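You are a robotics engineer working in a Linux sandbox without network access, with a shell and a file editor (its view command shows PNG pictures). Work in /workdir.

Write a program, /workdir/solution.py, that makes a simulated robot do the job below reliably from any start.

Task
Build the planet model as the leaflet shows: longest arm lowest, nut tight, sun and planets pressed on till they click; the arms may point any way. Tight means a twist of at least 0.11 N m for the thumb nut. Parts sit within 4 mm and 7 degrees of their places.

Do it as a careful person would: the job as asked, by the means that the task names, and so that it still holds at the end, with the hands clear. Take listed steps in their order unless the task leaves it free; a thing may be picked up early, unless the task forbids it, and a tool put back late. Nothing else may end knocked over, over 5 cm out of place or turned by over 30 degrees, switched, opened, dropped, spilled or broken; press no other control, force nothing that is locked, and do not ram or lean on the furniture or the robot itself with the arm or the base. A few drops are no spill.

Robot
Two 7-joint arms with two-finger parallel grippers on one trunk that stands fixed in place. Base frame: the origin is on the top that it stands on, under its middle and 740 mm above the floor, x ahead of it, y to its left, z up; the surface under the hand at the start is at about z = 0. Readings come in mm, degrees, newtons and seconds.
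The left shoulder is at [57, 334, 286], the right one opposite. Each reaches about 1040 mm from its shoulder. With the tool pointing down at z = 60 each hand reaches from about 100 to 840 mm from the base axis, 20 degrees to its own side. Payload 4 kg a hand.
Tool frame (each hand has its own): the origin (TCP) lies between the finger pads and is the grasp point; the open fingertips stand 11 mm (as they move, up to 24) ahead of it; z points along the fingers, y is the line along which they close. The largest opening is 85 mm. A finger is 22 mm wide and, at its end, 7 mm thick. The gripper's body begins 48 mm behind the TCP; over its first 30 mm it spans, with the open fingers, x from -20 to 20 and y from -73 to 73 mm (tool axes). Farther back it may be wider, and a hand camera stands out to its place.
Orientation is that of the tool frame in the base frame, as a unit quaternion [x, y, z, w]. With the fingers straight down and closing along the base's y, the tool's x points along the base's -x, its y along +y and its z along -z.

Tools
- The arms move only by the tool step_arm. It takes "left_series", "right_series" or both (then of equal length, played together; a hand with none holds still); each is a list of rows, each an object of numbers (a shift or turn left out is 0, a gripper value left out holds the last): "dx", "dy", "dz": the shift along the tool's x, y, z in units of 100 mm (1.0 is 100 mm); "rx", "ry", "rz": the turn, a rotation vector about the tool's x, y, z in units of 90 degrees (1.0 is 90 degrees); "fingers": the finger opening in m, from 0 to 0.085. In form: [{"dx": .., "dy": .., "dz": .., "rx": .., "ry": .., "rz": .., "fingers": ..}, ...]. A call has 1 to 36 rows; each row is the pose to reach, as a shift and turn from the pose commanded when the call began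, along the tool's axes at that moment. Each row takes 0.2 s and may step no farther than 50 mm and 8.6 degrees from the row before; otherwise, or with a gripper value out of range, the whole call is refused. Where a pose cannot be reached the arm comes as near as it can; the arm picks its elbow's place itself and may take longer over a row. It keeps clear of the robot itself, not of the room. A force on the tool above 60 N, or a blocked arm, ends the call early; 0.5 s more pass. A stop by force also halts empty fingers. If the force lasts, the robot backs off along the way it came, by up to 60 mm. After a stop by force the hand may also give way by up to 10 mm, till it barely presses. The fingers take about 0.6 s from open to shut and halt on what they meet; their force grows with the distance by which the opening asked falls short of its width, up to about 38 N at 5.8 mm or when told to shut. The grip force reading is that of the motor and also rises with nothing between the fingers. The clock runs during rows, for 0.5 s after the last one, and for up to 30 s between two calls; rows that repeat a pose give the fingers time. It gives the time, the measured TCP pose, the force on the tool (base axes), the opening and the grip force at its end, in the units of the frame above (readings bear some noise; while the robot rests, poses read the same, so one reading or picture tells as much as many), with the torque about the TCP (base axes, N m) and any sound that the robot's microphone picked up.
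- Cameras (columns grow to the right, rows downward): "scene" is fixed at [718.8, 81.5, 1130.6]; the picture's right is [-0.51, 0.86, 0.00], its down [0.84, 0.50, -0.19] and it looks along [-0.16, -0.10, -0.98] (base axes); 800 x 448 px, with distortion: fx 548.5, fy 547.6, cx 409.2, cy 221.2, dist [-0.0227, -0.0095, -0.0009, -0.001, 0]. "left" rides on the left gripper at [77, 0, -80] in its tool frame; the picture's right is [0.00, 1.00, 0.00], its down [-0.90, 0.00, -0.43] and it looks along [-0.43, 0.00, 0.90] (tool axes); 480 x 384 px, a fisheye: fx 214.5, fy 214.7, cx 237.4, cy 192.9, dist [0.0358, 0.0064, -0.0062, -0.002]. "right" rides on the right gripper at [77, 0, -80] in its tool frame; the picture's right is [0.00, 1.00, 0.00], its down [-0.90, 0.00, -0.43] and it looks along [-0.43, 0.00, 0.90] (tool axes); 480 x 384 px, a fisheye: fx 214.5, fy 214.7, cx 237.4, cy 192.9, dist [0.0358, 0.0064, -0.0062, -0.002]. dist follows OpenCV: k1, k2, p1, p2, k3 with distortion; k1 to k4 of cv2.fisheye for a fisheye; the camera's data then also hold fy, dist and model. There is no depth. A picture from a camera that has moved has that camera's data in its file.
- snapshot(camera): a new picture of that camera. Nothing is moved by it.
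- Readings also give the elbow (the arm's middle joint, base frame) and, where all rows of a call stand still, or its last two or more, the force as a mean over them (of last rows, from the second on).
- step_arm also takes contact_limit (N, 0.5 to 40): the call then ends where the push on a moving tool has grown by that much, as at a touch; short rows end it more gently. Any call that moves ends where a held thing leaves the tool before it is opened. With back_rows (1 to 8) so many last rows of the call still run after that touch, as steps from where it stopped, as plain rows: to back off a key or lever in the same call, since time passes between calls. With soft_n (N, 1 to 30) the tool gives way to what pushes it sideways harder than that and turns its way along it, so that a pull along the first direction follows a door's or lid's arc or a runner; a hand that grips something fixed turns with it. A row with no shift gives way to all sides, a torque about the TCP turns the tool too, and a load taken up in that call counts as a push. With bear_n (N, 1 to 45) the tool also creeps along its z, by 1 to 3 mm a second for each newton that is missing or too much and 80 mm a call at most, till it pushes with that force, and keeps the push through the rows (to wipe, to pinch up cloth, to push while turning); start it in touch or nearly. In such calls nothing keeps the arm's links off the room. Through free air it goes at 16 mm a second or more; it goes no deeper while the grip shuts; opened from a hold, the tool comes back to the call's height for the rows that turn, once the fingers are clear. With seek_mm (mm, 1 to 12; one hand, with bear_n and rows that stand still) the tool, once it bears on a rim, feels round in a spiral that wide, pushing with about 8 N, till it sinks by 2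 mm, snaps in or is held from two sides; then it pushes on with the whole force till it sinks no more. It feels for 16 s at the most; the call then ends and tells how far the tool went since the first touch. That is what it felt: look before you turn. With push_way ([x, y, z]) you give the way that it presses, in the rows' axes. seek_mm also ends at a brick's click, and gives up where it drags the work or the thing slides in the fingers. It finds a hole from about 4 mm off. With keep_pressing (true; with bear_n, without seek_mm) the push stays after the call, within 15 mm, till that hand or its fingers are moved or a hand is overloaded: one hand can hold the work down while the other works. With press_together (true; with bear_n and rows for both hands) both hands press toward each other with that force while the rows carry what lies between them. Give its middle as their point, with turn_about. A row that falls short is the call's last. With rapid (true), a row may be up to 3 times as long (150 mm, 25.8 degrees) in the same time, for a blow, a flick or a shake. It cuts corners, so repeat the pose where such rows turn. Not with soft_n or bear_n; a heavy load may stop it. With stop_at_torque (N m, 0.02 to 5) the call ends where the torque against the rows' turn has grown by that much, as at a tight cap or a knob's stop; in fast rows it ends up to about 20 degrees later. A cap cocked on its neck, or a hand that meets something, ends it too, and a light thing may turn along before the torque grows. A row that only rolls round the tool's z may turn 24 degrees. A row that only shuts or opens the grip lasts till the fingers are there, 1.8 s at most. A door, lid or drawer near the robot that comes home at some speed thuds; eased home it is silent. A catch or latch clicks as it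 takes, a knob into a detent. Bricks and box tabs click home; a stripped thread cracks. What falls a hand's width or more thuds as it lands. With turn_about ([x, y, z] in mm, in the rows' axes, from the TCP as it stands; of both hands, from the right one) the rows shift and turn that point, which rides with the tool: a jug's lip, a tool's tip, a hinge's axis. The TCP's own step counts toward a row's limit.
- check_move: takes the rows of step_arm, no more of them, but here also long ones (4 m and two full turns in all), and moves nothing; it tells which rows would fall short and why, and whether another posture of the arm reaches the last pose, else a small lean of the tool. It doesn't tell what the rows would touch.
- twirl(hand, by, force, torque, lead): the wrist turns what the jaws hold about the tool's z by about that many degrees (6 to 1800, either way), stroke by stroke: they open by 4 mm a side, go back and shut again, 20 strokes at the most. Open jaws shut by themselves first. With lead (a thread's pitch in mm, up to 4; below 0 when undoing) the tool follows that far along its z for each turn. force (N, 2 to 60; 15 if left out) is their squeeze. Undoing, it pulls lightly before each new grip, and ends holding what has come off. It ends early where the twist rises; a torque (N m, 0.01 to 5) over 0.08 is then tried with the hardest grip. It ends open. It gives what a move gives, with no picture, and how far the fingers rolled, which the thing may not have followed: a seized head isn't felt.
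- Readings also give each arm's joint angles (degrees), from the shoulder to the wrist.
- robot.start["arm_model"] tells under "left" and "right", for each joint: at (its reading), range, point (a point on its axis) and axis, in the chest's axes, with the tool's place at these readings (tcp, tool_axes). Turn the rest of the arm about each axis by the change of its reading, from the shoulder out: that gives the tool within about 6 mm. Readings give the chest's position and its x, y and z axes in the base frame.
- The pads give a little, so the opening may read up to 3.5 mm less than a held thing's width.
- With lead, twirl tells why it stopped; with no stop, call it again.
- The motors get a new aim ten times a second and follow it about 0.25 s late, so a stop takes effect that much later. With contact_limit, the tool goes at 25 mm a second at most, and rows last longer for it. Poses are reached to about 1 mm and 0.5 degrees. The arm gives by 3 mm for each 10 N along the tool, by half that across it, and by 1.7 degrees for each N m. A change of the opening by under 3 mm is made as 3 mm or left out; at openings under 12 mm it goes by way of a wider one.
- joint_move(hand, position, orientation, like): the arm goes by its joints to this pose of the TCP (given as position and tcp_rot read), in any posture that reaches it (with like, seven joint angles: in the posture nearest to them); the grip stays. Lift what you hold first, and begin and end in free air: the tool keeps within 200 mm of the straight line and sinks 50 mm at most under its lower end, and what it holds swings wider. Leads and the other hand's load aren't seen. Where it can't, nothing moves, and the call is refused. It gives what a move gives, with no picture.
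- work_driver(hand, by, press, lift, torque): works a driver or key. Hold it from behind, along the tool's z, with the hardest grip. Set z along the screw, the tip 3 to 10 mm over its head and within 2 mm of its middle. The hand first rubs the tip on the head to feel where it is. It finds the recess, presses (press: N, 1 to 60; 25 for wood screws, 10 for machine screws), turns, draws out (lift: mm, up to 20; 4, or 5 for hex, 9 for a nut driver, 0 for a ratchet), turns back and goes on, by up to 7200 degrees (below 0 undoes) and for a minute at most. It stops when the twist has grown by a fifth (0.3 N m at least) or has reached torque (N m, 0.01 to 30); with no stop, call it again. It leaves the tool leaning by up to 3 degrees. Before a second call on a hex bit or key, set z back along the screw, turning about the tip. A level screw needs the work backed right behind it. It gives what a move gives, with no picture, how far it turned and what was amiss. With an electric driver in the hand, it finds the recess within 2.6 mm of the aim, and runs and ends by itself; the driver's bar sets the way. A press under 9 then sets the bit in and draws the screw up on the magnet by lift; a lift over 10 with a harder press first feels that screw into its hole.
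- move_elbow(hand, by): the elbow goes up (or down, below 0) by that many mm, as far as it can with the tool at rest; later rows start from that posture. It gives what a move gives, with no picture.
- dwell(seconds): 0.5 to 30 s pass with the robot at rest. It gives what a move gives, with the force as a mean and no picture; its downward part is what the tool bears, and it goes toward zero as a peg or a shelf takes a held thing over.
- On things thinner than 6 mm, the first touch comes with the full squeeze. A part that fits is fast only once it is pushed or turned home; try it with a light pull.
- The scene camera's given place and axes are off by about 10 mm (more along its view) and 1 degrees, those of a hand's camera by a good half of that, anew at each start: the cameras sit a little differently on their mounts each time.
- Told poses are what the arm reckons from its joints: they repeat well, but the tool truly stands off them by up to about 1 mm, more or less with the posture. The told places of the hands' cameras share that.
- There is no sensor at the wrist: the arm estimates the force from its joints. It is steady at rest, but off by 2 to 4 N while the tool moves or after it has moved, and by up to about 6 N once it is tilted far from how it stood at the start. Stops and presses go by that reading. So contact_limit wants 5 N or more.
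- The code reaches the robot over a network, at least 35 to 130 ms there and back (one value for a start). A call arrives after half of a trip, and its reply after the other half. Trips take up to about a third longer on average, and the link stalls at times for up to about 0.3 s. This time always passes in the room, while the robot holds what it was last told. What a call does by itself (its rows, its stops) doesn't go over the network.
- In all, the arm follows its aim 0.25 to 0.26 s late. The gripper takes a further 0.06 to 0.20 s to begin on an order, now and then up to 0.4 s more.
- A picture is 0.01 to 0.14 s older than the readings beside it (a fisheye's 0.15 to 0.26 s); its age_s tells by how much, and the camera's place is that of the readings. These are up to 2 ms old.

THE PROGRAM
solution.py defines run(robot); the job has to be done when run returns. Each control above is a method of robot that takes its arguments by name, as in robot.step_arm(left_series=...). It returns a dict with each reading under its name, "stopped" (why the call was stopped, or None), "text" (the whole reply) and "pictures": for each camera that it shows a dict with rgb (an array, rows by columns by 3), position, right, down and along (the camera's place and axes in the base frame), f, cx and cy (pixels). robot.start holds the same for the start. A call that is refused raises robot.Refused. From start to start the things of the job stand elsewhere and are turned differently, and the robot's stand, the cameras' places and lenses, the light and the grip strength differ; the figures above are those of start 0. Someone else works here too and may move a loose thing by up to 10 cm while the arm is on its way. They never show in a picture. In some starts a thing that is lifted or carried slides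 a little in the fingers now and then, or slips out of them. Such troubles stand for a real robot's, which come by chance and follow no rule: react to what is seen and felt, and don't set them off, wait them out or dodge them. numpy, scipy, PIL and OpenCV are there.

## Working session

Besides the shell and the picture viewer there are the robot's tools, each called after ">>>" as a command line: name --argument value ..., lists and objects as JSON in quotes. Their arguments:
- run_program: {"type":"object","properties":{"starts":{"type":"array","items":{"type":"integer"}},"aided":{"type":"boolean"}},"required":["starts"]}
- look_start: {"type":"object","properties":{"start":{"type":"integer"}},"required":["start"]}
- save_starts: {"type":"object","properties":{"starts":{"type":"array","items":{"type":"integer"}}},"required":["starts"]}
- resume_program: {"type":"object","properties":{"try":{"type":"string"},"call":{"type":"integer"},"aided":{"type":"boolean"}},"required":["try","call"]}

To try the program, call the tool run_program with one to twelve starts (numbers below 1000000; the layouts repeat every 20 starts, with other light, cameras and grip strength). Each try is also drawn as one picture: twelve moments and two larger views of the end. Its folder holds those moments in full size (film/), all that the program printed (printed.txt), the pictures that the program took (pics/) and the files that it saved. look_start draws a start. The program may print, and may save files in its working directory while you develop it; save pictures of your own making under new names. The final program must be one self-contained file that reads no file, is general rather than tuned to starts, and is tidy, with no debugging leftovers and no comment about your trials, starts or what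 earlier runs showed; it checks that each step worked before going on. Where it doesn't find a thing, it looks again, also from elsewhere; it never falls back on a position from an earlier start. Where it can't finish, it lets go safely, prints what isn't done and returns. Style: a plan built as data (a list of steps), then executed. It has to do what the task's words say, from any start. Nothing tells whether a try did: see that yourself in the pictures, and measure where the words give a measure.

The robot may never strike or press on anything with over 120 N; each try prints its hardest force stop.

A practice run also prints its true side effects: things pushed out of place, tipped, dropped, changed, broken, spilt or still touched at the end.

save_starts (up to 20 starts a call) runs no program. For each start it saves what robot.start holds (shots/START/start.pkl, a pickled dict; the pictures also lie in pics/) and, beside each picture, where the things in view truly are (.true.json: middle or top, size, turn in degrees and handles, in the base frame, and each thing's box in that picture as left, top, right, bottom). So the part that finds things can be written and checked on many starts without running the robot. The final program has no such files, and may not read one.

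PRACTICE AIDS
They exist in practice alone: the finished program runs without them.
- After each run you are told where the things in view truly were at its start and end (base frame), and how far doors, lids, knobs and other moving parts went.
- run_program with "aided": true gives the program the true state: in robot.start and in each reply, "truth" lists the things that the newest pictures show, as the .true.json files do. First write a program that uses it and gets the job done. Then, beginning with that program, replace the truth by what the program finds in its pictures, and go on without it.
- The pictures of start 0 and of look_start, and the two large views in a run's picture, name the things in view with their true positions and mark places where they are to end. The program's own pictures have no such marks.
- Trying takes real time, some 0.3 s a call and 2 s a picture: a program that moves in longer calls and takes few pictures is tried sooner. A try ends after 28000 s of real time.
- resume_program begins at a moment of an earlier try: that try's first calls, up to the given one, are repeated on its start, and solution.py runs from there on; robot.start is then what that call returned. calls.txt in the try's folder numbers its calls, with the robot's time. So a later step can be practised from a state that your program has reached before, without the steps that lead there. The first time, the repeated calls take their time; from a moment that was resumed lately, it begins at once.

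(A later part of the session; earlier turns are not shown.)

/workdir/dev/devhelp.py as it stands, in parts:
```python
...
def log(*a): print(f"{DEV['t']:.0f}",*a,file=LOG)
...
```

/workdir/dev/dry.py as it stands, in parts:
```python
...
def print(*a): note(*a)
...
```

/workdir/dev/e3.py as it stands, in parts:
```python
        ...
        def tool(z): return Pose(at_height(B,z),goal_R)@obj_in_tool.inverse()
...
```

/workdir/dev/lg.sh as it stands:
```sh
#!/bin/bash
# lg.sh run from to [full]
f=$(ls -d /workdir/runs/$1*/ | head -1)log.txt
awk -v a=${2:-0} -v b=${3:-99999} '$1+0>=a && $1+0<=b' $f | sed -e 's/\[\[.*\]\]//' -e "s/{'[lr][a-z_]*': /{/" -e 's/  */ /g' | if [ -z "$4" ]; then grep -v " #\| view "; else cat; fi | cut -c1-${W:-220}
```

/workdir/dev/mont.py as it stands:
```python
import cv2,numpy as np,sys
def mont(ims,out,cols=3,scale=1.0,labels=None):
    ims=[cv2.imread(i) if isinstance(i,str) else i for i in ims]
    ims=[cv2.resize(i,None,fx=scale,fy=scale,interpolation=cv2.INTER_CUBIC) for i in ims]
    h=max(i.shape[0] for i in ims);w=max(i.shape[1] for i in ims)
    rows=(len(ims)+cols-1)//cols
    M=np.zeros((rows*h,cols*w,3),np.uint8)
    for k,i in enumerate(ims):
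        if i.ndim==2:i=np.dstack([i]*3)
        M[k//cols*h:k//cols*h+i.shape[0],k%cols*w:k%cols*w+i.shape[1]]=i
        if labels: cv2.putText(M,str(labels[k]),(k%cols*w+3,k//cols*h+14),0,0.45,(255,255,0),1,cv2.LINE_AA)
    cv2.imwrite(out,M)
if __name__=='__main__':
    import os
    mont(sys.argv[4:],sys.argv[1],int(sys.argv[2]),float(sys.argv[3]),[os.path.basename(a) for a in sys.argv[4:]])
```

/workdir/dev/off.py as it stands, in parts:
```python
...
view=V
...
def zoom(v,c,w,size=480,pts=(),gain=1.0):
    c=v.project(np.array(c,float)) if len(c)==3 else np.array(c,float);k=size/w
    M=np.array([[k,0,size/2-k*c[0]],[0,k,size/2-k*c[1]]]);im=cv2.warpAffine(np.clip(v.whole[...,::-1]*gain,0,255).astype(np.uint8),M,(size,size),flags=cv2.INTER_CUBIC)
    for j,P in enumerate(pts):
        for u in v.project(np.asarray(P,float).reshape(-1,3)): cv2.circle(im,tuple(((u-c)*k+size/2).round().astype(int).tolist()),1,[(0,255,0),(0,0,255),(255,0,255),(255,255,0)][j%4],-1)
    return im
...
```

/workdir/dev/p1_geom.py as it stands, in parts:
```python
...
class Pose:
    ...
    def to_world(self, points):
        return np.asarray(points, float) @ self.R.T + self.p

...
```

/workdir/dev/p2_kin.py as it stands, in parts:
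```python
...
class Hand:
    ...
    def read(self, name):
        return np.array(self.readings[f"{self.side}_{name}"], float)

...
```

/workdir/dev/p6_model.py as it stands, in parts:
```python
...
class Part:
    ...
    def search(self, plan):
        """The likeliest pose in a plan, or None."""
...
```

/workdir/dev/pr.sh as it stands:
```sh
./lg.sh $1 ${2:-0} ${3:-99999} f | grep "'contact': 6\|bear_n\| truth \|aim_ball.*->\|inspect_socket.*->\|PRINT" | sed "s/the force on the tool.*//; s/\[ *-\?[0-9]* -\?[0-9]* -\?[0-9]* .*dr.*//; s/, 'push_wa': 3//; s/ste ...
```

View /tmp/m.png

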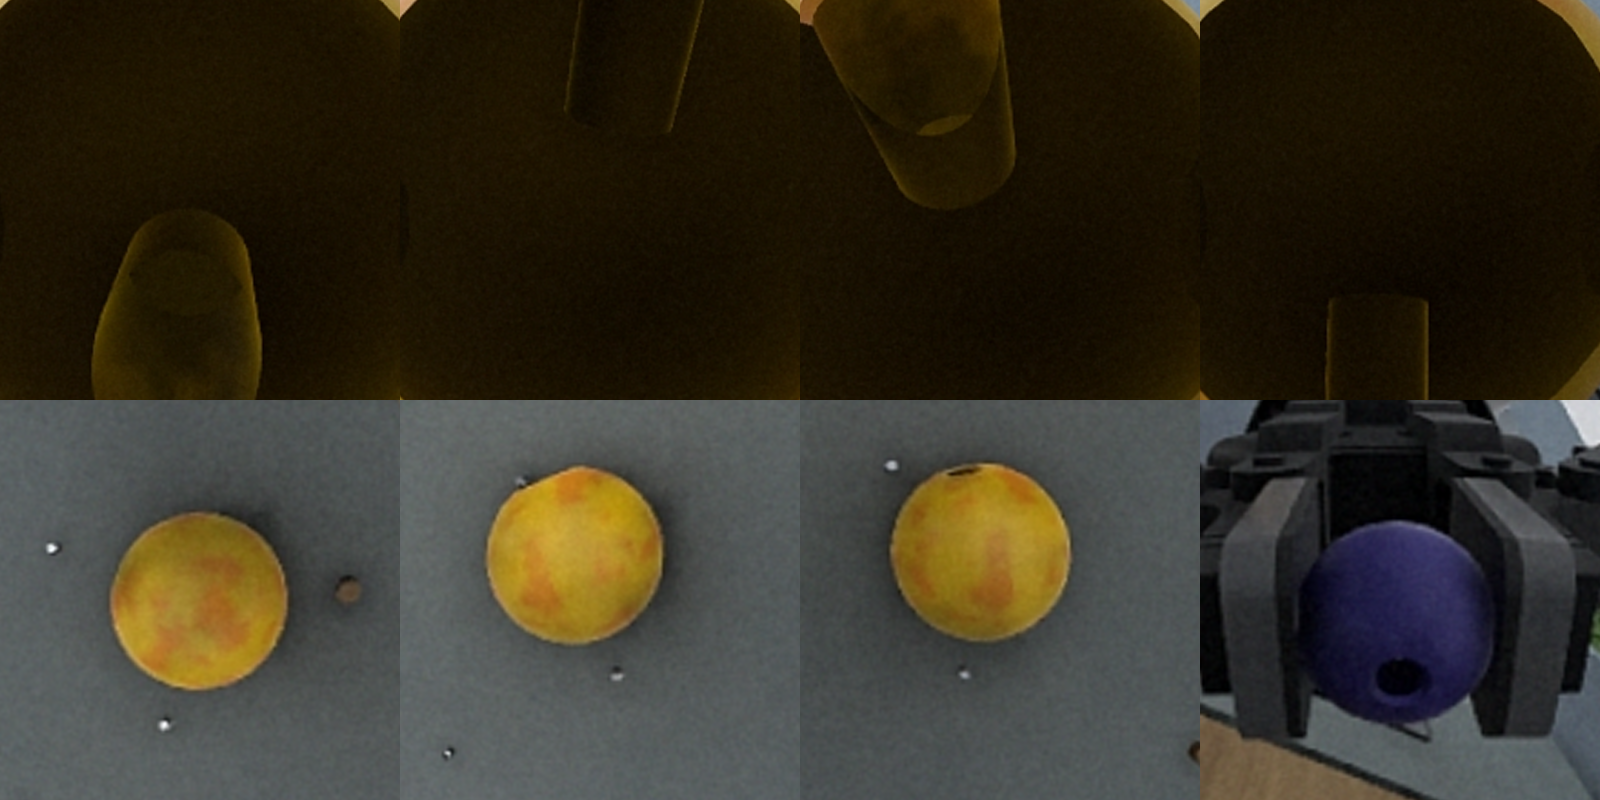

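```bash
cd /workdir/dev; ./lg.sh 032_start2 545 686 | cut -c1-200 | grep -v "choose_grasp\|^[0-9]* >" | head -50; ./lg.sh 032_start2 660 670 f | cut -c1-170 | grep "#"
```

```text
554 = pick Venus arm -> None <[ 0. -0. 17.8] tilt180@-128 x@15>48.0 (1.0s)
555 = fit_in_hand Venus arm v72 -> 0.70 <[-0.1 -0.4 17.8] tilt179@-146 x@15> (0.0s)
555 = best_goal Venus arm -> <[479.4 -20.7 87.2] tilt0@0 x@32> (0.1s)
569 = fit_in_hand Venus arm v73 -> 0.84 <[ 0. -0.1 17.8] tilt179@-6 x@15> (0.0s)
569 = measure_post [v73] -> 0.65 [479.91 -21.16 0. ] (0.0s)
576 keys {'stopped in row 14 (left hand)': 'the force on the tool changed by as much as was asked; the c'}
578 keys {'stopped in row 4 (left hand)': 'the force on the tool changed by as much as was asked; the c'}
578 = thread_on Venus arm <[479.4 -20.7 87.2] tilt0@0 x@32> -> None (0.3s)
584 = confirm Venus arm left -> None [0.99 1.00]true[480.2 -20.3 87. ] tilt0 yaw32.0 (0.0s)
584 PRINT done: put the Venus arm on the post
584 STEP 7 put the Mercury arm on the post after call 425
593 search Mercury arm scores 0.44 0.25 0.24 q 0.83 <[628.7 17.8 12.8] tilt1@-11 x@0>
593 = locate Mercury arm -> [v75 v76] <[628.7 17.8 12.8] tilt1@-11 x@0>true[629.5 19. 12.5] tilt0 yaw0.0 (0.4s)
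604 = pick Mercury arm -> None <[-0.4 0. 17.5] tilt179@154 x@-30>48.0 (0.5s)
605 = fit_in_hand Mercury arm v78 -> 0.77 <[-0.8 0.1 17.1] tilt179@164 x@-29> (0.0s)
605 = best_goal Mercury arm -> <[479.9 -21.2 96.2] tilt0@0 x@-164> (0.0s)
617 = fit_in_hand Mercury arm v79 -> 0.70 <[-0.5 -0.3 17.6] tilt180@-135 x@-30> (0.0s)
617 = measure_post [v79] -> 0.16 [479.87 -21.01 0. ] (0.0s)
622 = thread_on Mercury arm <[479.9 -21.2 96.2] tilt0@0 x@-164> -> None (0.2s)
628 = confirm Mercury arm left -> None [0.98 1.00]true[480.2 -20.9 95.5] tilt0 yaw-166.0 (0.0s)
628 PRINT done: put the Mercury arm on the post
628 STEP 8 put the collar on the post after call 459
644 search collar scores 0.81 q 0.83 <[661.5 179. 9.4] tilt23@-18 x@-10>
644 = locate collar -> [v81 v82] <[661.5 179. 9.4] tilt23@-18 x@-10>true[662. 180. 10.] tilt24 yaw-84.0 (1.3s)
653 = pick collar -> None <[-3.5 0. 20.5] tilt156@18 x@10>21.2 (1.9s)
654 = fit_in_hand collar v84 -> 0.54 <[-3.8 -0.1 20.6] tilt158@20 x@9> (0.0s)
654 = best_goal collar -> <[479.9 -21. 125.8] tilt0@0 x@-60> (0.0s)
661 = fit_in_hand collar v85 -> 0.58 <[-3.9 -0. 20.5] tilt159@21 x@9> (0.0s)
661 = measure_post [v85] -> 0.47 [479.48 -20.74 0. ] (0.0s)
664 keys {'stopped in row 5 (left hand)': 'the force on the tool changed by as much as was asked; the c'}
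666 keys {'stopped in row 3 (left hand)': 'the force on the tool changed by as much as was asked; the c'}
669 PRINT collar caught on the post, 11 mm above its place
674 = fit_in_hand collar v86 -> 0.62 <[-4. -0.1 20.5] tilt156@17 x@10> (0.0s)
674 = best_goal collar -> <[479.5 -20.7 125.8] tilt0@0 x@-70> (0.0s)
677 = fit_in_hand collar v87 -> 0.58 <[-3.9 -0.1 20.5] tilt157@19 x@10> (0.0s)
677 = measure_post [v87] -> 0.32 [479.56 -20.43 0. ] (0.0s)
680 keys {'stopped in row 6 (left hand)': 'the force on the tool changed by as much as was asked; the c'}
684 PRINT collar caught on the post, 8 mm above its place
660 #484 l step_ {5} p=[479.1 -16.1 176.9] F=[-1.2 0.3 -1.7] gap=21.2 [] [ 31 28 -2 99 -20 37 32] dr5 wall306
662 #487 l step_ {1} p=[479. -16. 168.6] F=[-2.8 0.1 -2.8] gap=21.2 [] [ 31 29 -1 99 -20 37 32] dr3 wall303
663 #488 l step_ {2} p=[479.4 -17. 168.7] F=[-1.4 0.1 -1.9] gap=21.2 [] [ 31 29 -1 99 -20 37 32] dr3 wall302
664 #489 l step_ {7, 'contact': 7} p=[479.9 -16.3 157.5] F=[-2.5 -0.4 -1.5] gap=20.4 ['stopped in row 5 (left hand): the force on the tool changed by as much as was asked
666 #490 l step_ {4, 'contact': 9} p=[479.9 -16.3 157.4] F=[-3.1 0.1 -1.5] gap=20.4 ['stopped in row 3 (left hand): the force on the tool changed by as much as was asked;
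667 #491 l step_ {4, 'contact': 9} p=[479.9 -16. 157.2] F=[-2.2 1.1 -0.9] gap=20.4 ['stopped in row 3 (left hand): the force on the tool changed by as much as was asked; 
668 #492 l step_ {4, 'contact': 9} p=[479.8 -16.1 157. ] F=[-2.2 -0.1 -1.2] gap=20.4 ['stopped in row 3 (left hand): the force on the tool changed by as much as was asked
669 #493 l step_ {1} p=[479. -16.6 177. ] F=[-2.4 0.5 -0.6] gap=20.4 [] [ 31 29 -2 98 -19 39 31] dr4 wall304
```

```bash
cd /workdir/dev; ./lg.sh 032_start8 1640 1880 | cut -c1-190 | grep -v "^[0-9]* >\|keys" | head -70; ./pr.sh 032_start8 1750 1860
```

```text
1644 = fit_in_hand Earth v168 -> 0.80 <[-0. -0. 16.7] tilt180@30 x@60> (0.0s)
1644 = measure_post [v166 v167 v168] -> 1.02 [479.96 -20.18 0. ] (0.0s)
1644 = measure_pin Earth [v166 v167 v168] -> [435.64 37.74 115.94] [0.65 [-0.29 5.62 -0.06]] (0.1s)
1644 = aim_ball Earth <[441.2 41. 119. ] tilt0@0 x@-120> -> [435.64 37.74 115.94] (0.4s)
1648 truth ('del base', [480.0, -20.0, 74.0], 0, 90.0) ('Earth', [436.0, 37.0, 121.0], 1, -163.0) ('arth arm', [463.0, 1.0, 94.0], 0, 127.0)
1649 truth ('del base', [480.0, -20.0, 74.0], 0, 90.0) ('Earth', [436.0, 39.0, 117.0], 1, -163.0) ('arth arm', [464.0, 2.0, 94.0], 2, 127.0)
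1650 truth ('del base', [480.0, -20.0, 74.0], 0, 90.0) ('Earth', [436.0, 39.0, 116.0], 1, -163.0) ('arth arm', [464.0, 2.0, 94.0], 2, 126.0)
1659 = confirm Earth right -> None [0.86 1.00]true[436. 37. 119.] tilt0 yaw-163.0 (0.0s)
1659 PRINT done: press Earth on
1659 STEP 14 press Mars on after call 1072
1659 = choose_grasp Mars -> [7.27 left <[432.6 134.6 33.5] tilt180@0 x@6> 15.60] (0.0s)
1673 search Mars scores 0.98 q 0.88 <[432.5 134. 15.5] tilt0@34 x@-0>
1673 = find_socket Mars [v170 v171] -> None (0.0s)
1673 = locate Mars -> [v170 v171] <[432.5 134. 15.5] tilt0@0 x@0>true[433. 135. 15.] tilt0 yaw-87.0 (0.5s)
1673 = choose_grasp Mars -> [1.46 left <[432.5 134. 33.5] tilt180@0 x@0> 15.60] (0.1s)
1683 = pick Mars -> None <[ 0.5 -0. 18.6] tilt180@90 x@0>16.1 (0.6s)
1695 = fit_in_hand Mars v173 -> 0.86 <[ 0.4 -0. 18.5] tilt180@90 x@-0> (0.0s)
1708 = find_socket Mars [v174] -> [-0.06 -1. -0.01] (0.0s)
1708 = inspect_socket Mars -> None <[ 0.4 -0. 18.5] tilt180@90 x@-0> (0.3s)
1708 = best_goal Mars -> <[422.1 -91.7 117.5] tilt0@0 x@50> (0.0s)
1736 = fit_in_hand Mars v177 -> 0.87 <[ 0.3 0. 18.4] tilt180@90 x@-0> (0.0s)
1736 = measure_post [v175 v176 v177] -> 0.86 [480.72 -20.57 0. ] (0.0s)
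1736 = measure_pin Mars [v175 v176 v177] -> None [0.20 [ 1.74 2.9 -0.02]] (0.1s)
1748 = measure_post [v178 v179] -> 0.80 [479.92 -20.56 0. ] (0.0s)
1748 = measure_arms -> None [-135, -111, 164, -75, -124, 128, -41, 57] (0.4s)
1748 PRINT the pin for Mars is not where it was
1766 = fit_in_hand Mars v180 -> 0.84 <[ 0.2 -0. 18.3] tilt180@90 x@-0> (0.0s)
1780 = find_socket Mars [v181] -> [-0.08 -1. -0.01] (0.0s)
1780 = inspect_socket Mars -> None <[ 0.2 -0. 18.3] tilt180@90 x@-0> (0.4s)
1780 = best_goal Mars -> <[428.5 -96.8 117.5] tilt0@0 x@60> (0.0s)
1810 = fit_in_hand Mars v184 -> 0.82 <[ 0.1 0. 18.1] tilt180@90 x@-0> (0.0s)
1810 = measure_post [v182 v183 v184] -> 0.97 [480.86 -20.32 0. ] (0.0s)
1810 = measure_pin Mars [v182 v183 v184] -> [428.17 -96.09 115.89] [0.76 [ 0.27 -1.32 -0.11]] (0.1s)
1810 = aim_ball Mars <[428.5 -96.8 117.5] tilt0@0 x@60> -> [428.17 -96.09 115.89] (0.4s)
1816 truth ('del base', [480.0, -20.0, 74.0], 0, 90.0) ('Mars', [428.0, -97.0, 118.0], 6, -2.0) ('Mars arm', [460.0, -51.0, 90.0], 1, -124.0)
1818 truth ('del base', [480.0, -20.0, 74.0], 0, 90.0) ('Mars', [428.0, -97.0, 115.0], 6, -3.0) ('Mars arm', [459.0, -51.0, 89.0], 2, -124.0)
1819 truth ('del base', [480.0, -20.0, 74.0], 0, 90.0) ('Mars', [429.0, -98.0, 114.0], 6, -3.0) ('Mars arm', [460.0, -51.0, 89.0], 3, -123.0)
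1820 truth ('del base', [480.0, -20.0, 74.0], 0, 90.0) ('Mars', [429.0, -99.0, 113.0], 6, -3.0) ('Mars arm', [460.0, -51.0, 89.0], 3, -123.0)
1822 truth ('del base', [480.0, -20.0, 74.0], 0, 90.0) ('Mars', [429.0, -99.0, 113.0], 6, -3.0) ('Mars arm', [460.0, -52.0, 88.0], 3, -122.0)
1823 truth ('del base', [480.0, -20.0, 74.0], 0, 90.0) ('Mars', [430.0, -100.0, 112.0], 6, -3.0) ('Mars arm', [460.0, -52.0, 88.0], 4, -122.0)
1828 = measure_post [v185] -> 0.08 [480.92 -20.28 0. ] (0.0s)
1828 = measure_pin Mars [v185] -> [429.42 -96.55 116. ] [0.75 [ 0.03 -0.05 0. ]] (0.0s)
1848 = measure_post [v188 v189] -> 0.92 [480.02 -20.44 0. ] (0.0s)
1848 = measure_arms -> None [-135, -112, 164, -75, -124, 128, -41, 60] (0.2s)
1851 PRINT Mars is not to be seen at its place
1860 search Mars scores 0.65 q 0.64 <[ 402.8 -110.7 11.9] tilt0@144 x@0>
1860 = search_for Mars -> None (0.4s)
1860 = choose_grasp Mars -> None (5.2s)
1873 search Mars scores 0.73 q 0.75 <[ 404.8 -110.4 17.2] tilt0@-130 x@-0>
1873 = find_socket Mars [v193 v194] -> [-0.26 -0.24 0.94] (0.0s)
1873 = locate Mars -> [v193 v194] <[ 404.8 -110.4 17.2] tilt160@43 x@-93>true[ 405. -110. 15.] tilt154 yaw26.0 (6.0s)
1873 = choose_grasp Mars -> None (5.1s)
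1873 = choose_grasp Mars -> None (5.1s)
1873 PRINT there is no room to take Mars

1780 = inspect_socket Mars -> None <[ 0.2 -0. 18.3] tilt180@90 x@-0> (0.4s)
1810 = aim_ball Mars <[428.5 -96.8 117.5] tilt0@0 x@60> -> [428.17 -969 115.89] (0.4s)
1816 #1181 l {12 'contact': 6} p=[428.6 -96.1 135.3] F=[-3.2 -1.4 1. ] gap=15.5 [' ([480 -20 74] 0 90) ([428 -97 118] 6 -2) ([460 -51 90] 1 -124)
1818 #1182 l {4 'bear_n': 9 'soft_n': 3} p=[428. -97.1 132.4] F=[-1.8 -2.3 8. ] gap=15.5 []  ([480 -20 74] 0 90) ([428 -97 115] 6 -3) ([459 -51 89] 2 -124)
1819 #1183 l {4 'bear_n': 13 'soft_n': 3} p=[428.8 -97.7 131.7] F=[-2.1 -1.9 11.8] gap=15.5 []  ([480 -20 74] 0 90) ([429 -98 114] 6 -3) ([460 -51 89] 3 -123)
1820 #1184 l {4 'bear_n': 17 'soft_n': 3} p=[428.8 -98. 130.9] F=[-2.7 -1.3 17.5] gap=15.5 []  ([480 -20 74] 0 90) ([429 -99 113] 6 -3) ([460 -51 89] 3 -123)
1822 #1185 l {4 'bear_n': 21 'soft_n': 3} p=[429.6 -98.9 130.4] F=[-3.3 -1.3 19.2] gap=15.5 []  ([480 -20 74] 0 90) ([429 -99 113] 6 -3) ([460 -52 88] 3 -122)
1823 #1186 l {4 'bear_n': 25 'soft_n': 3} p=[430.2 -99.6 129.6] F=[-3.5 -0.8 24.9] gap=15.5 []  ([480 -20 74] 0 90) ([430 -100 112] 6 -3) ([460 -52 88] 4 -122)
1851 PRINT Mars is not to be seen at its place
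```

```bash
cd /workdir/dev; for s in 1 3 8 9 13 14; do echo == $s; ./lg.sh 032_start$s 0 99999 f | awk '/STEP/{n=$5} /bear_n/{match($0,/bear_n.: [0-9.]*/);f=substr($0,RSTART+9,RLENGTH-9); s=s" "int(f); if($0~/seek/)s=s"s"; if($0~/snap/)s=s"!"} /= press_home/{s=s" PH"} /> press_home/{s=s" |"} /PRINT/{if(s!="")print n": "s"  ->",$3,$4,$5,$6,$7; s=""}' ; done; ./lg.sh 032_start8 1823 1836 f | cut -c1-150 | grep "#"
```

```text
== 1
Mercury:  9!  -> done: press Mercury on 
Venus:  9!  -> done: press Venus on 
Earth:  9!  -> done: press Earth on 
Mars:  9!  -> done: press Mars on 
Jupiter:  9 13 17!  -> done: press Jupiter on 
Saturn:  9 13 17!  -> done: press Saturn on 
Uranus:  9!  -> done: press Uranus on 
== 3
Mercury:  9 13!  -> done: press Mercury on 
Earth:  9 13!  -> done: press Earth on 
Jupiter:  9 13 17!  -> done: press Jupiter on 
Saturn:  9 13 17 21!  -> done: press Saturn on 
Uranus:  9!  -> done: press Uranus on 
Neptune:  9 11!  -> done: press Neptune on 
== 8
the:  6s  -> done: put the Mars arm
the:  6s  -> done: put the collar on
Venus:  9 13!  -> done: press Venus on 
Earth:  9 13!  -> done: press Earth on 
Mars:  9 13 17 21 25  -> Mars is not to be
== 9
Mercury:  9!  -> done: press Mercury on 
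Mars:  9!  -> done: press Mars on 
Jupiter:  9 13 17!  -> done: press Jupiter on 
Saturn:  9 13 17 21 21 | 13 17 21 25! PH  -> done: press Saturn on 
Neptune:  9!  -> done: press Neptune on 
== 13
Mercury:  9!  -> done: press Mercury on 
Earth:  9!  -> done: press Earth on 
Mars:  9 13!  -> done: press Mars on 
Jupiter:  9 13 17 21!  -> done: press Jupiter on 
Saturn:  9 13!  -> done: press Saturn on 
== 14
the:  6s  -> done: put the Earth arm
the:  6s  -> done: put the nut on
Venus:  9 13!  -> done: press Venus on 
Mars:  9 13 17 21 25!  -> done: press Mars on 
Jupiter:  9 13 17 21!  -> done: press Jupiter on 
Saturn:  9 13 17 21  -> the left hand did not
Saturn:  9 13 17 21 21  -> Saturn did not find its
Saturn:  9 13 17 21!  -> done: press Saturn on 
Uranus:  9 13!  -> done: press Uranus on 
Neptune:  9 11 | 13 17 21 25 29 34 39! PH  -> done: press Neptune on 
1823 #1186 l step_ {4, 'bear_n': 25, 'push_wa': 3, 'soft_n': 3} p=[430.2 -99.6 129.6] F=[-3.5 -0.8 24.9] gap=15.5 [] [ 62 45 25 76 -20 62 -95] dr69 wa
1824 #1187 l step_ {2} p=[429.3 -98.8 130.6] F=[-2.1 -1.8 14.4] gap=15.5 [] [ 62 44 25 77 -20 62 -94] dr69 wall235
1825 #1188 l step_ {2} p=[428.7 -98. 131.5] F=[-3.1 -2. 9.2] gap=15.5 [] [ 62 44 25 76 -20 63 -95] dr69 wall234
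1826 #1189 l step_ {2} p=[428.5 -97.3 131.9] F=[-3.8 -2.6 5.8] gap=15.5 [] [ 62 44 25 76 -20 63 -95] dr69 wall234
1827 #1190 l step_ {2} p=[427.9 -96.6 132.4] F=[-2.6 -2. 2.4] gap=15.5 [] [ 62 44 25 76 -20 63 -95] dr69 wall235
1830 #1193 l step_ {4} p=[428.6 -95.4 131.1] F=[-0.6 -2.3 -0.2] gap=20.1 ['heard: thud'] [ 62 44 25 77 -20 63 -95] dr70 wall234
1831 #1194 l step_ {1} p=[428.6 -95.4 131. ] F=[-0.7 -2.4 -0.1] gap=26.0 [] [ 62 44 25 77 -20 63 -95] dr70 wall234
1832 #1195 l step_ {1} p=[428.1 -95.9 176.4] F=[-0.3 0.2 -0.2] gap=26.0 [] [ 62 42 26 73 -18 69 -96] dr66 wall249
```

```bash
cd /workdir/dev; cat > t.py <<'E'
exec(open('off.py').read())
ims=[]
for d,n in (('032_start8',181),('032_start8',184),('032_start8',185),('032_start8',186)):
    v=view(d,n);ims.append(zoom(v,[428.5,-96.5,116] if n!=181 else v.tool.to_world([62,0,-15]),110,400,gain=1.3))
cv2.imwrite('/tmp/m.png',np.hstack(ims))
E
python3 t.py && echo ok
```

```text
ok
```

View /tmp/m.png

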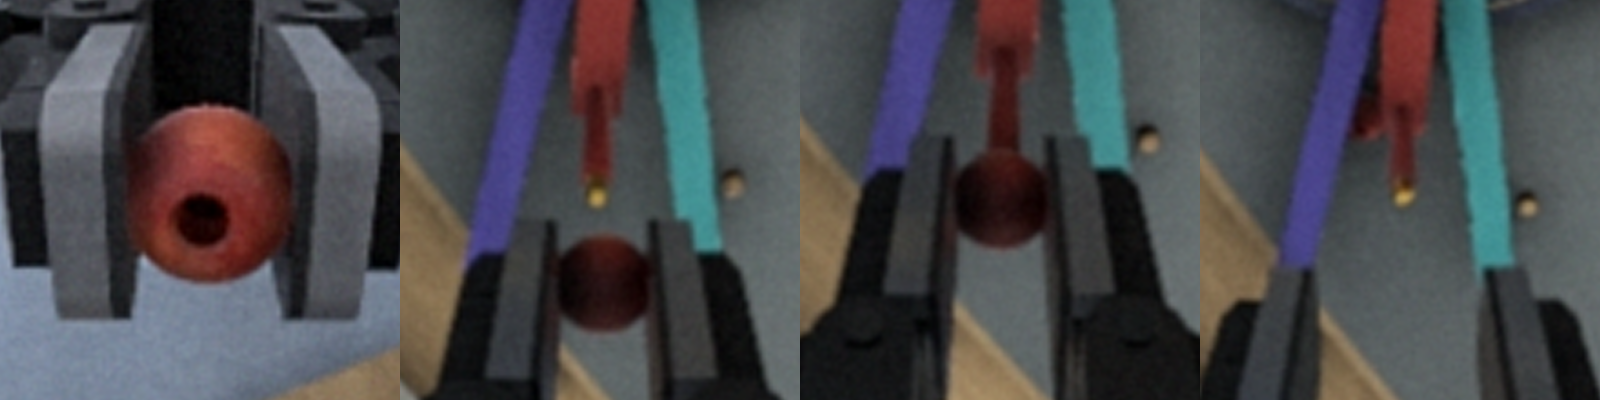

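```bash
cd /workdir/dev; W=175 ./pr.sh 032_start14 2380 2990 | grep -v "inspect_socket" | sed 's/soft_n.: 3//'| cut -c1-175
```

```text
2402 = aim_ball Saturn <[325.3 47. 121.7] tilt0@0 x@-20> -> [324.97 47.89 1165] (0.4s)
2408 #1584 l {12 'contact': 6} p=[326. 47.4 138.5] F=[-0.8 -0.9 2.1] gap=39.6 [' ([467 0 74] 0 45) ([326 48 124] 4 25) ([405 22 79] 2 161)
2409 #1585 l {4 'bear_n': 9 '} p=[326.3 47.6 136.8] F=[-3.5 -0.2 8.3] gap=39.6 []  ([467 0 74] 0 45) ([326 48 122] 4 25) ([404 22 79] 2 160)
2410 #1586 l {4 'bear_n': 13 '} p=[327.3 46.5 135.1] F=[-0.4 -0.5 11. ] gap=39.6 []  ([467 0 74] 0 45) ([327 47 121] 10 26) ([404 22 78] 3 161)
2412 #1587 l {4 'bear_n': 17 '} p=[330.1 45.6 131.7] F=[ 3.8 -2. 13. ] gap=39.6 []  ([467 0 74] 0 45) ([330 46 118] 28 29) ([404 22 78] 3 161)
2413 #1588 l {4 'bear_n': 21 '} p=[334.2 45.1 118.4] F=[ 7.1 -4.6 2.6] gap=39.3 []  ([467 0 74] 0 45) ([336 45 107] 80 56) ([404 22 79] 2 160)
2415 PRINT the left hand did not get there: 
2417 PRINT Saturn slipped out of the fingers
2480 PRINT Saturn slipped out of the fingers
2683 #1788 l {4 'contact': 6} p=[605.8 148.7 36.2] F=[ 1.7 -0.2 1.6] gap=39.3 []  ([467 0 74] 0 45) ([604 136 23] 14 -56) ([405 24 81] 0 159)
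2769 PRINT the pin for Saturn is not where it was
2827 = aim_ball Saturn <[327.5 52.8 121.7] tilt0@0 x@70> -> [326.63 53.35 116.11] (0.4s)
2832 #1893 l {12 'contact': 6} p=[326.1 53.6 133.2] F=[-0.1 -1.3 2.7] gap=37.3 [' ([467 0 74] 0 45) ([325 54 119] 1 1) ([405 24 79] 2 159)
2833 #1894 l {4 'bear_n': 9 '} p=[325.7 53.7 131.7] F=[-2.2 -0.1 7.8] gap=37.3 []  ([467 0 74] 0 45) ([325 54 118] 1 1) ([404 24 79] 2 159)
2835 #1895 l {4 'bear_n': 13 '} p=[324.9 53.4 130.8] F=[-0.7 -0.8 10.8] gap=37.3 []  ([467 0 74] 0 45) ([324 54 117] 1 1) ([404 24 79] 3 159)
2836 #1896 l {4 'bear_n': 17 '} p=[324.9 53.4 129. ] F=[-1.5 -0.6 16.4] gap=37 []  ([467 0 74] 0 45) ([324 54 115] 2 2) ([404 24 78] 3 159)
2838 #1897 l {4 'bear_n': 21 '} p=[324.6 53.7 127.7] F=[-1.3 -0.5 18.6] gap=37 []  ([467 0 74] 0 45) ([323 54 114] 2 2) ([404 24 78] 4 159)
2839 #1898 l {4 'bear_n': 21.538461538461547 '} p=[324.2 53.8 127.2] F=[-0.9 -0.5 20.4] gap=37 []  ([467 0 74] 0 45) ([323 54 113] 2 2) ([404 24 77] 4 159)
2859 PRINT Saturn did not find its pin
2913 #1945 l {4 'contact': 6} p=[ 408.3 -210.8 33.9] F=[-0.1 0.1 1.4] gap=37 []  ([467 0 74] 0 45) ([406 -208 21] 8 -35) ([405 24 81] 0 158)
2984 = aim_ball Saturn <[328.6 55.2 121.7] tilt0@0 x@-50> -> [327.65 54.81 116.13] (0.4s)
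```

```bash
cd /workdir/dev; cat > pt.py <<'E'
import re,sys,glob,numpy as np
R={'Neptune':10.3,'Uranus':10.3,'Saturn':12,'Jupiter':15.3,'Mars':7.8,'Earth':9.3,'Venus':8.6,'Mercury':7.3,'sun':17}
rows=[]
for f in sorted(glob.glob(f'/workdir/runs/{sys.argv[1]}*/log.txt')):
    L=open(f).read().split('\n');cur=None
    nums=lambda s:[float(x) for x in re.findall(r'-?\d+\.?\d*',s)]
    for i,l in enumerate(L):
        m=re.search(r'= fit_in_hand (\w+) v\d+ -> \S+ <\[(.*?)\] tilt(\d+)',l)
        if m: grip=nums(m[2]);gt=int(m[3])
        m=re.search(r'= aim_ball (\w+) .*-> \[(.*?)\] \[?',l)
        if m and '-> [' in l:
            top=nums(m[2]);cur=[m[1],f.split('/')[-2][4:].replace('start','s'),'g%d'%gt];rows.append(cur);home=top[2]+R[m[1]]-.3-6+grip[2]*np.cos(np.radians(180-gt));p0=None;continue
        if cur and ('PRINT' in l or 'press_home' in l or 'confirm' in l): cur=None
        if cur and ("'contact': 6" in l or 'bear_n' in l):
            p=nums(re.search(r'p=\[(.*?)\]',l)[1]);F=nums(re.search(r'F=\[(.*?)\]',l)[1])
            t=re.search(r"\('%s', \[.*?\], (\d+)"%cur[0],L[i+1]) if 'truth' in L[i+1] else None
            p0=p0 or p
            cur.append('%s%.0fN:%.1f%s%s'%('S' if 'seek' in l else '',F[2],p[2]-home,'/%s'%t[1] if t and int(t[1])>2 else '','!' if 'snap' in l else ''))
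for r in sorted(rows,key=lambda r:list(R).index(r[0])): print(*r)
E
python3 pt.py 032; echo; python3 pt.py 031
```

```text
(no output)
```

```bash
cd /workdir/dev; sed -i "s/= aim_ball (\\\\w+) .\*-> \\\\\[(.\*?)\\\\\] \\\\\[?/XX/" pt.py; python3 - <<'E'
s=open('/workdir/dev/pt.py').read()
import re
i=s.index("        m=re.search(r'= aim_ball") if "= aim_ball" in s else s.index("        m=re.search(r'XX")
j=s.index('\n',i)
s=s[:i]+"        m=re.search(r'= aim_ball +(\\w+) .*-> \\[(.*?)\\]',l)"+s[j:]
s=s.replace("r'= fit_in_hand (\\w+) v\\d+ -> \\S+ <","r'= fit_in_hand +(\\w+) +v\\d+ -> \\S+ +<")
open('/workdir/dev/pt.py','w').write(s)
E
python3 pt.py 032; echo; python3 pt.py 031
```

```text
Neptune s1 g180 2N:-4.0!
Neptune s14 g170 2N:-4.1 7N:-6.2 10N:-7.9
Neptune s3 g170 3N:-2.9 8N:-5.6 11N:-7.0!
Neptune s9 g180 0N:-4.5 8N:-7.9!
Uranus s1 g180 2N:-2.8 7N:-5.8!
Uranus s13 g180 3N:-5.2
Uranus s14 g180 2N:-3.7 7N:-5.1 11N:-7.7!
Uranus s3 g180 4N:-2.1 8N:-4.7!
Uranus s9 g180 2N:-3.6!
Saturn s1 g180 2N:-1.2 8N:-3.2 11N:-5.1 16N:-6.6!
Saturn s13 g180 1N:-1.7 8N:-4.0 11N:-5.7!
Saturn s14 g180 2N:1.2/4 8N:-0.4/4 11N:-2.2/10 13N:-5.6/28 3N:-18.8/80
Saturn s14 g180 3N:-0.9 8N:-2.4 11N:-3.3 16N:-5.1 19N:-6.4 20N:-6.9
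Saturn s14 g180 3N:-0.4 8N:-2.4 13N:-4.0 16N:-5.4 19N:-7.1!
Saturn s3 g180 4N:-2.1 8N:-3.3 12N:-4.3 12N:-8.0/3 18N:-10.6/3!
Saturn s9 g180 0N:-0.5 6N:-4.1 12N:-5.5/3 16N:-6.4/3 20N:-7.6/3 20N:-8.7/3
Jupiter s1 g170 2N:-1.4 8N:-3.0 12N:-4.0 16N:-5.0!
Jupiter s13 g180 -0N:-1.5 9N:-3.8 12N:-4.6 16N:-5.7 20N:-6.7!
Jupiter s14 g180 2N:-1.7 8N:-3.0 12N:-3.7 15N:-4.5 20N:-6.0!
Jupiter s3 g180 3N:-1.3 8N:-2.6 12N:-3.5 14N:-4.8!
Jupiter s9 g180 1N:-1.6 8N:-3.3 12N:-4.0 16N:-5.1!
Mars s1 g180 3N:-1.3 7N:-3.9!
Mars s13 g180 2N:-1.9 7N:-2.9 12N:-4.7!
Mars s14 g179 2N:-1.6/5 7N:-3.5/5 13N:-4.1/5 16N:-4.6/5 20N:-5.1/5 24N:-6.4/4!
Mars s3 g180 2N:-2.0!
Mars s8 g180 1N:-0.2/6 8N:-3.1/6 12N:-3.8/6 18N:-4.6/6 19N:-5.1/6 25N:-5.9/6
Mars s9 g180 1N:-0.8 6N:-3.7!
Earth s1 g180 2N:0.1 8N:-2.6!
Earth s13 g180 -1N:0.2 8N:-2.3!
Earth s14 g180 1N:-0.3!
Earth s3 g180 3N:-0.0 8N:-0.5 11N:-1.9!
Earth s8 g180 0N:2.8 7N:-1.2 13N:-2.4!
Earth s9 g180 -2N:-0.2!
Venus s1 g170 2N:1.7 6N:-0.1!
Venus s13 g180 -1N:-0.4!
Venus s14 g180 2N:1.6 8N:0.5 12N:-0.6!
Venus s3 g180 3N:0.4!
Venus s8 g180 2N:-0.2 8N:-1.4 13N:-2.3!
Venus s9 g180 -1N:-0.2!
Mercury s1 g180 2N:0.6 8N:-0.9!
Mercury s13 g180 2N:-0.3 7N:-1.8!
Mercury s14 g170 2N:-0.0!
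Mercury s3 g180 1N:0.6 9N:-0.2 12N:-1.4!
Mercury s8 g180 0N:-1.9!
Mercury s9 g180 -0N:0.2 8N:-1.4!

Neptune s2 g180 1N:-2.8 6N:-6.6 11N:-9.5!
Neptune s3 g167 3N:-3.5/12 8N:-5.1/12 11N:-6.6/11 13N:-9.8/10 16N:-15.6/8 18N:-23.6/3 24N:-30.0/8!
Uranus s2 g170 2N:-3.1/5 6N:-5.0/5 11N:-6.6/5 16N:-8.1/5 20N:-9.6/4 22N:-12.0/3 22N:-17.7
Uranus s3 g180 2N:-2.4 7N:-5.0!
Uranus s8 g180 3N:0.6 6N:-0.7 10N:-2.5 16N:-5.4 18N:-8.8 21N:-13.8 17N:-26.2/63
Saturn s2 g179 2N:1.0 6N:-2.7 12N:-4.9 16N:-6.7!
Saturn s3 g178 1N:1.6 5N:-2.8 12N:-5.5 15N:-7.2 18N:-11.3/3!
Saturn s8 g178 2N:0.1/3 9N:-1.4/3 13N:-2.7/3 16N:-3.5/3 21N:-4.3/3 23N:-5.8/3 24N:-10.2/7
Jupiter s2 g180 2N:-1.6 7N:-3.3 12N:-4.4 16N:-5.4 19N:-6.4 24N:-7.9!
Jupiter s3 g180 2N:0.5 7N:-1.8 13N:-2.9 16N:-4.0 20N:-5.0!
Jupiter s8 g180 3N:-2.3 8N:-3.2 12N:-4.4 15N:-5.9!
Mars s2 g180 0N:-0.6 9N:-2.8 10N:-4.1!
Mars s3 g162 3N:-0.2/15 9N:-1.6/15 13N:-1.7/14 15N:-4.9/6 20N:-7.0/3!
Mars s8 g180 3N:-1.2 8N:-2.0 12N:-2.8 17N:-4.3!
Earth s2 g180 2N:0.2 9N:-0.6 12N:-1.9!
Earth s3 g180 2N:0.2 9N:-1.1 12N:-2.3!
Earth s8 g139 2N:-2.2/3 9N:-3.1/3 12N:-4.3/3!
Venus s2 g171 1N:4.8 S2N:-1.1 8N:-2.0 13N:-2.5 18N:-2.7 21N:-2.8 25N:-3.1 30N:-3.6
Venus s2 g157 -0N:-1.5!
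Venus s3 g180 2N:-0.5!
Venus s8 g180 1N:0.2 8N:-0.8 12N:-2.0!
Mercury s2 g180 -0N:3.7 S1N:-0.7!
Mercury s3 g177 2N:6.7 S2N:-14.2
Mercury s3 g155 2N:1.6 9N:0.1 12N:-0.3 16N:-2.2!
Mercury s8 g180 1N:2.5 7N:-1.4 13N:-2.3!
sun s3 g156 1N:13.5 S3N:0.8 8N:0.4 12N:-0.2 17N:-0.5 19N:-3.0 24N:-3.1 25N:-6.9 24N:-16.5 16N:-36.4!
```

```bash
cd /workdir/dev; W=200 ./lg.sh 032_start13 1595 1722 | grep -v "^[0-9]* >\|keys" | cut -c1-170; ./lg.sh 032_start13 1598 1606 f | grep "#\|truth" | cut -c1-200; echo; ./lg.sh 032_start18 535 660 | grep -v "^[0-9]* >\|keys" | cut -c1-190
```

```text
1600 = fit_in_hand Uranus v198 -> 0.73 <[ 0.4 0. 16.3] tilt180@-5 x@135> (0.0s)
1600 = measure_post [v196 v197 v198] -> 0.37 [479.41 -20.06 0. ] (0.0s)
1600 = measure_pin Uranus [v196 v197 v198] -> [ 414.84 -188.97 115.89] [0.83 [-0.17 0.24 -0.11]] (0.1s)
1600 = aim_ball Uranus <[ 414.4 -188.7 120. ] tilt0@0 x@-70> -> [ 414.84 -188.97 115.89] (0.5s)
1607 truth ('del base', [480.0, -20.0, 74.0], 0, 90.0) ('Uranus', [415.0, -191.0, 115.0], 0, 132.0) ('anus arm', [451.0, -97.0, 74.0], 2, -111.0)
1622 = measure_post [v199 v200] -> 0.84 [480.1 -20.55 0. ] (0.0s)
1622 = measure_arms -> None [56, -111, -157, -81, -129, 155, -15, 82] (0.4s)
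1622 PRINT Uranus did not find its pin
1636 = fit_in_hand Uranus v201 -> 0.88 <[ 0.2 -0. 16. ] tilt180@-4 x@135> (0.0s)
1647 = find_socket Uranus [v202] -> [-0.04 -1. -0.05] (0.0s)
1647 = inspect_socket Uranus -> None <[ 0.2 -0. 16. ] tilt174@-175 x@-170> (0.3s)
1647 = choose_grasp Uranus -> [8.36 left <[444.3 246.3 33.6] tilt180@0 x@-17> 20.60] (0.3s)
1662 truth ('del base', [480.0, -20.0, 74.0], 0, 90.0) ('Uranus', [445.0, 246.0, 18.0], 6, 55.0) ('anus arm', [451.0, -95.0, 76.0], 0, -112.0)
1666 = set_down Uranus -> None <[444.8 246.2 19. ] tilt0@85 x@158> (0.5s)
1666 = choose_grasp Uranus -> [5.64 left <[444.8 246.2 34.3] tilt180@0 x@85> 20.60] (0.0s)
1677 search Uranus scores 0.99 q 0.94 <[443.4 246.1 18.6] tilt0@-161 x@0>
1677 = find_socket Uranus [v203 v204] -> None (0.0s)
1677 = locate Uranus -> [v203 v204] <[443.4 246.1 18.6] tilt0@0 x@0>true[444. 246. 18.] tilt0 yaw55.0 (0.3s)
1677 = choose_grasp Uranus -> [2.54 left <[443.4 246.1 33.9] tilt180@0 x@90> 20.60] (0.1s)
1686 = pick Uranus -> None <[ 0.3 -0. 15.5] tilt180@-135 x@90>20.8 (0.5s)
1701 = fit_in_hand Uranus v206 -> 0.81 <[ 0.5 -0. 15.8] tilt180@-135 x@90> (0.0s)
1712 = find_socket Uranus [v207] -> [-0.04 -1. -0.07] (0.0s)
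1712 = inspect_socket Uranus -> None <[ 0.5 -0. 15.8] tilt180@-135 x@90> (0.3s)
1712 = best_goal Uranus -> <[ 415.2 -189.5 120. ] tilt0@0 x@-20> (0.0s)
1719 PRINT the left hand has no free way to [ 453. -247. 158.]
1599 #1057 l step_ {2} p=[ 414.6 -188.9 158. ] F=[ 0.9 -0.4 -2.6] gap=20.4 [] [ 69 53 35 56 -28 78 -106] dr82 wall186
1601 #1060 l step_ {1} p=[ 413.9 -188.9 144.7] F=[-0.4 -2.1 -2. ] gap=20.4 [] [ 70 54 34 57 -28 76 -105] dr84 wall182
1602 #1061 l step_ {2} p=[ 414.4 -188.9 143.4] F=[-1.4 -0.9 -1.6] gap=20.4 [] [ 70 54 34 57 -28 76 -105] dr83 wall181
1603 #1062 l step_ {2} p=[ 414.6 -189.7 144.1] F=[-0.5 -1.7 -2.9] gap=20.4 [] [ 69 54 34 57 -28 76 -105] dr83 wall181
1604 #1063 l step_ {2} p=[ 414.4 -188.9 143.7] F=[ 0.1 -0.5 -2.7] gap=20.4 [] [ 69 54 34 57 -28 76 -105] dr83 wall181

548 PRINT the right hand did not get there: stopped in row 1 (right hand): the held thing left the tool; the commanded pose is now the measured one
551 PRINT Mercury arm slipped out of the fingers
564 search Mercury arm scores 0.48 0.46 0.39 q 0.88 0.88 <[ 657.5 -140.8 11.2] tilt12@-5 x@91>
564 = search_for Mercury arm -> None (0.4s)
564 = choose_grasp Mercury arm -> [26.28 right <[ 658.9 -140.9 28.3] tilt174@175 x@91> 50.00] (0.2s)
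572 search Mercury arm scores 0.42 0.38 0.36 q 0.79 0.78 0.79 <[ 656.9 -141.3 10.9] tilt10@-8 x@-100>
572 = locate Mercury arm -> [v80 v81] <[ 656.9 -141.3 10.9] tilt10@-8 x@-100>true[ 659. -140.8 9.5] tilt12 yaw19.0 (1.1s)
572 = choose_grasp Mercury arm -> [25.32 right <[ 658.1 -141.4 27.9] tilt175@172 x@-130> 50.00] (0.2s)
593 = pick Mercury arm -> None <[ 0.1 0. 16.7] tilt174@-115 x@-30>48.8 (1.4s)
594 = fit_in_hand Mercury arm v83 -> 0.78 <[-0.5 -0. 16. ] tilt174@-122 x@-30> (0.0s)
594 = best_goal Mercury arm -> <[480.1 -19.9 96.2] tilt0@0 x@-156> (0.1s)
614 = fit_in_hand Mercury arm v84 -> 0.76 <[-0.5 0.2 16.1] tilt173@-121 x@-28> (0.0s)
614 = measure_post [v84] -> 0.19 [480.29 -19.8 0. ] (0.0s)
619 = thread_on Mercury arm <[480.1 -19.9 96.2] tilt0@0 x@-156> -> None (0.4s)
636 PRINT Mercury arm is not to be seen at its place
645 search Mercury arm scores q None
```

```bash
cd /workdir/dev; W=200 ./lg.sh 032_start9 960 1700 | grep "locate.*->\|inspect_socket.*->\|set_down.*->\|PRINT\|pick.*->" | sed 's/\[v[0-9]* v[0-9]*\] //; s/-> None//; s/(.*s)$//' | cut -c1-130; W=200 ./lg.sh 032_start13 530 730 | grep "search\|PRINT\|locate.*->" | cut -c1-170;  W=200 ./lg.sh 032_start1 660 760 | grep "search\|PRINT\|locate.*->" | cut -c1-170
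```

```text
968 = inspect_socket Mercury  <[ 5.8 -0. 17.9] tilt117@179 x@178> 
1000 = set_down Mercury  <[ 405.9 -207.1 15.4] tilt13@-12 x@-11> 
1026 = locate Mercury -> <[ 421.4 -214.2 15. ] tilt157@60 x@-58> 
1038 = pick Mercury  <[ 5. 0. 20.1] tilt54@-0 x@109>14.8 
1062 = inspect_socket Mercury  <[ 4.9 -0. 20. ] tilt54@-0 x@0> 
1101 = set_down Mercury  <[ 382.1 -232.1 15.3] tilt99@-73 x@-74> 
1118 = locate Mercury -> <[ 389.5 -241.5 15. ] tilt148@-63 x@50> 
1133 = pick Mercury  <[-5.3 -0. 20.6] tilt92@-180 x@91>14.0 
1151 = inspect_socket Mercury  <[-5.8 0. 23.8] tilt90@-180 x@-90> 
1178 = set_down Mercury  <[ 406.5 -207.1 15.4] tilt50@109 x@109> 
1185 = locate Mercury -> <[ 404.1 -209. 17. ] tilt50@109 x@7> 
1194 = pick Mercury  <[-2.8 -0. 18.6] tilt150@-180 x@-73>14.8 
1223 = inspect_socket Mercury  <[-2.6 -0. 19. ] tilt132@-130 x@-70> 
1246 = set_down Mercury  <[ 406.6 -206.7 15.8] tilt33@105 x@50> 
1254 = locate Mercury -> <[ 396.5 -193.5 15. ] tilt162@-159 x@-137> 
1282 = pick Mercury  <[ 3.1 0. 20.4] tilt38@-0 x@-26>14.8 
1313 = inspect_socket Mercury  <[ 2.7 -0. 20. ] tilt38@-0 x@0> 
1348 = set_down Mercury  <[678.2 65.8 15.6] tilt110@-113 x@-114> 
1368 = locate Mercury -> <[674.4 55.6 15. ] tilt156@-154 x@-126> 
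1397 = pick Mercury  <[-6.3 0. 21.8] tilt83@-173 x@134>14.4 
1432 = inspect_socket Mercury  <[-6.7 0. 24.8] tilt83@-173 x@-39> 
1470 = set_down Mercury  <[ 332.8 -231.7 14.7] tilt63@-27 x@-43> 
1470 PRINT Mercury could not be turned the right way up
1498 = locate Mercury -> <[ 345.7 -237.8 15. ] tilt159@164 x@148> 
1531 = pick Mercury  <[ 6.2 -0. 20.9] tilt53@0 x@24>14.8 
1556 = inspect_socket Mercury  <[ 5.7 0. 20.2] tilt53@0 x@-0> 
1590 = set_down Mercury  <[677.5 64.8 14.8] tilt101@-113 x@-113> 
1610 = locate Mercury -> <[667.9 53.9 15.5] tilt158@-7 x@166> 
1624 = pick Mercury  <[-6.3 0. 20.8] tilt70@158 x@-97>14.8 
1640 = inspect_socket Mercury  <[-6.3 -0. 20.9] tilt70@158 x@28> 
1673 = set_down Mercury  <[653.7 89.1 14.5] tilt89@102 x@-170> 
1693 = locate Mercury -> <[648. 98.2 15. ] tilt136@116 x@46> 
533 PRINT done: put the collar on the post
540 search nut scores 0.36 0.28 q 0.46 0.65 <[414.8 195.8 23.5] tilt146@8 x@-179>
551 search nut scores 0.27 0.25 0.23 q 0.12 0.12 0.12 0.29 None
551 > search_for nut
565 search nut scores 0.32 0.31 0.26 q 0.31 0.27 0.12 0.24 None
604 search nut scores 0.38 0.27 0.27 q 0.15 0.20 0.35 0.23 None
687 search nut scores 0.34 0.28 0.28 q 0.10 0.11 0.15 0.09 None
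687 PRINT nut is nowhere to be seen
695 > search_for nut
666 PRINT done: put the collar on the post
684 search nut scores 0.31 0.29 0.29 q 0.24 0.55 0.16 0.22 <[607. -29. 13.1] tilt15@19 x@-1>
684 = locate nut -> [v86 v87] <[607. -29. 15.] tilt15@19 x@-1> (1.2s)
698 PRINT the fingers shut to 0 mm instead of holding nut
712 search nut scores 0.39 0.27 0.27 q 0.60 0.11 0.27 0.11 <[575. -71.4 13.9] tilt6@79 x@1>
721 search nut scores 0.33 0.26 0.23 q 0.59 0.15 0.26 0.18 <[575.4 -70.9 14.2] tilt1@78 x@1>
721 = locate nut -> [v91 v92] <[575.4 -70.9 15. ] tilt1@78 x@1> (2.8s)
747 PRINT done: put the nut on the post
```

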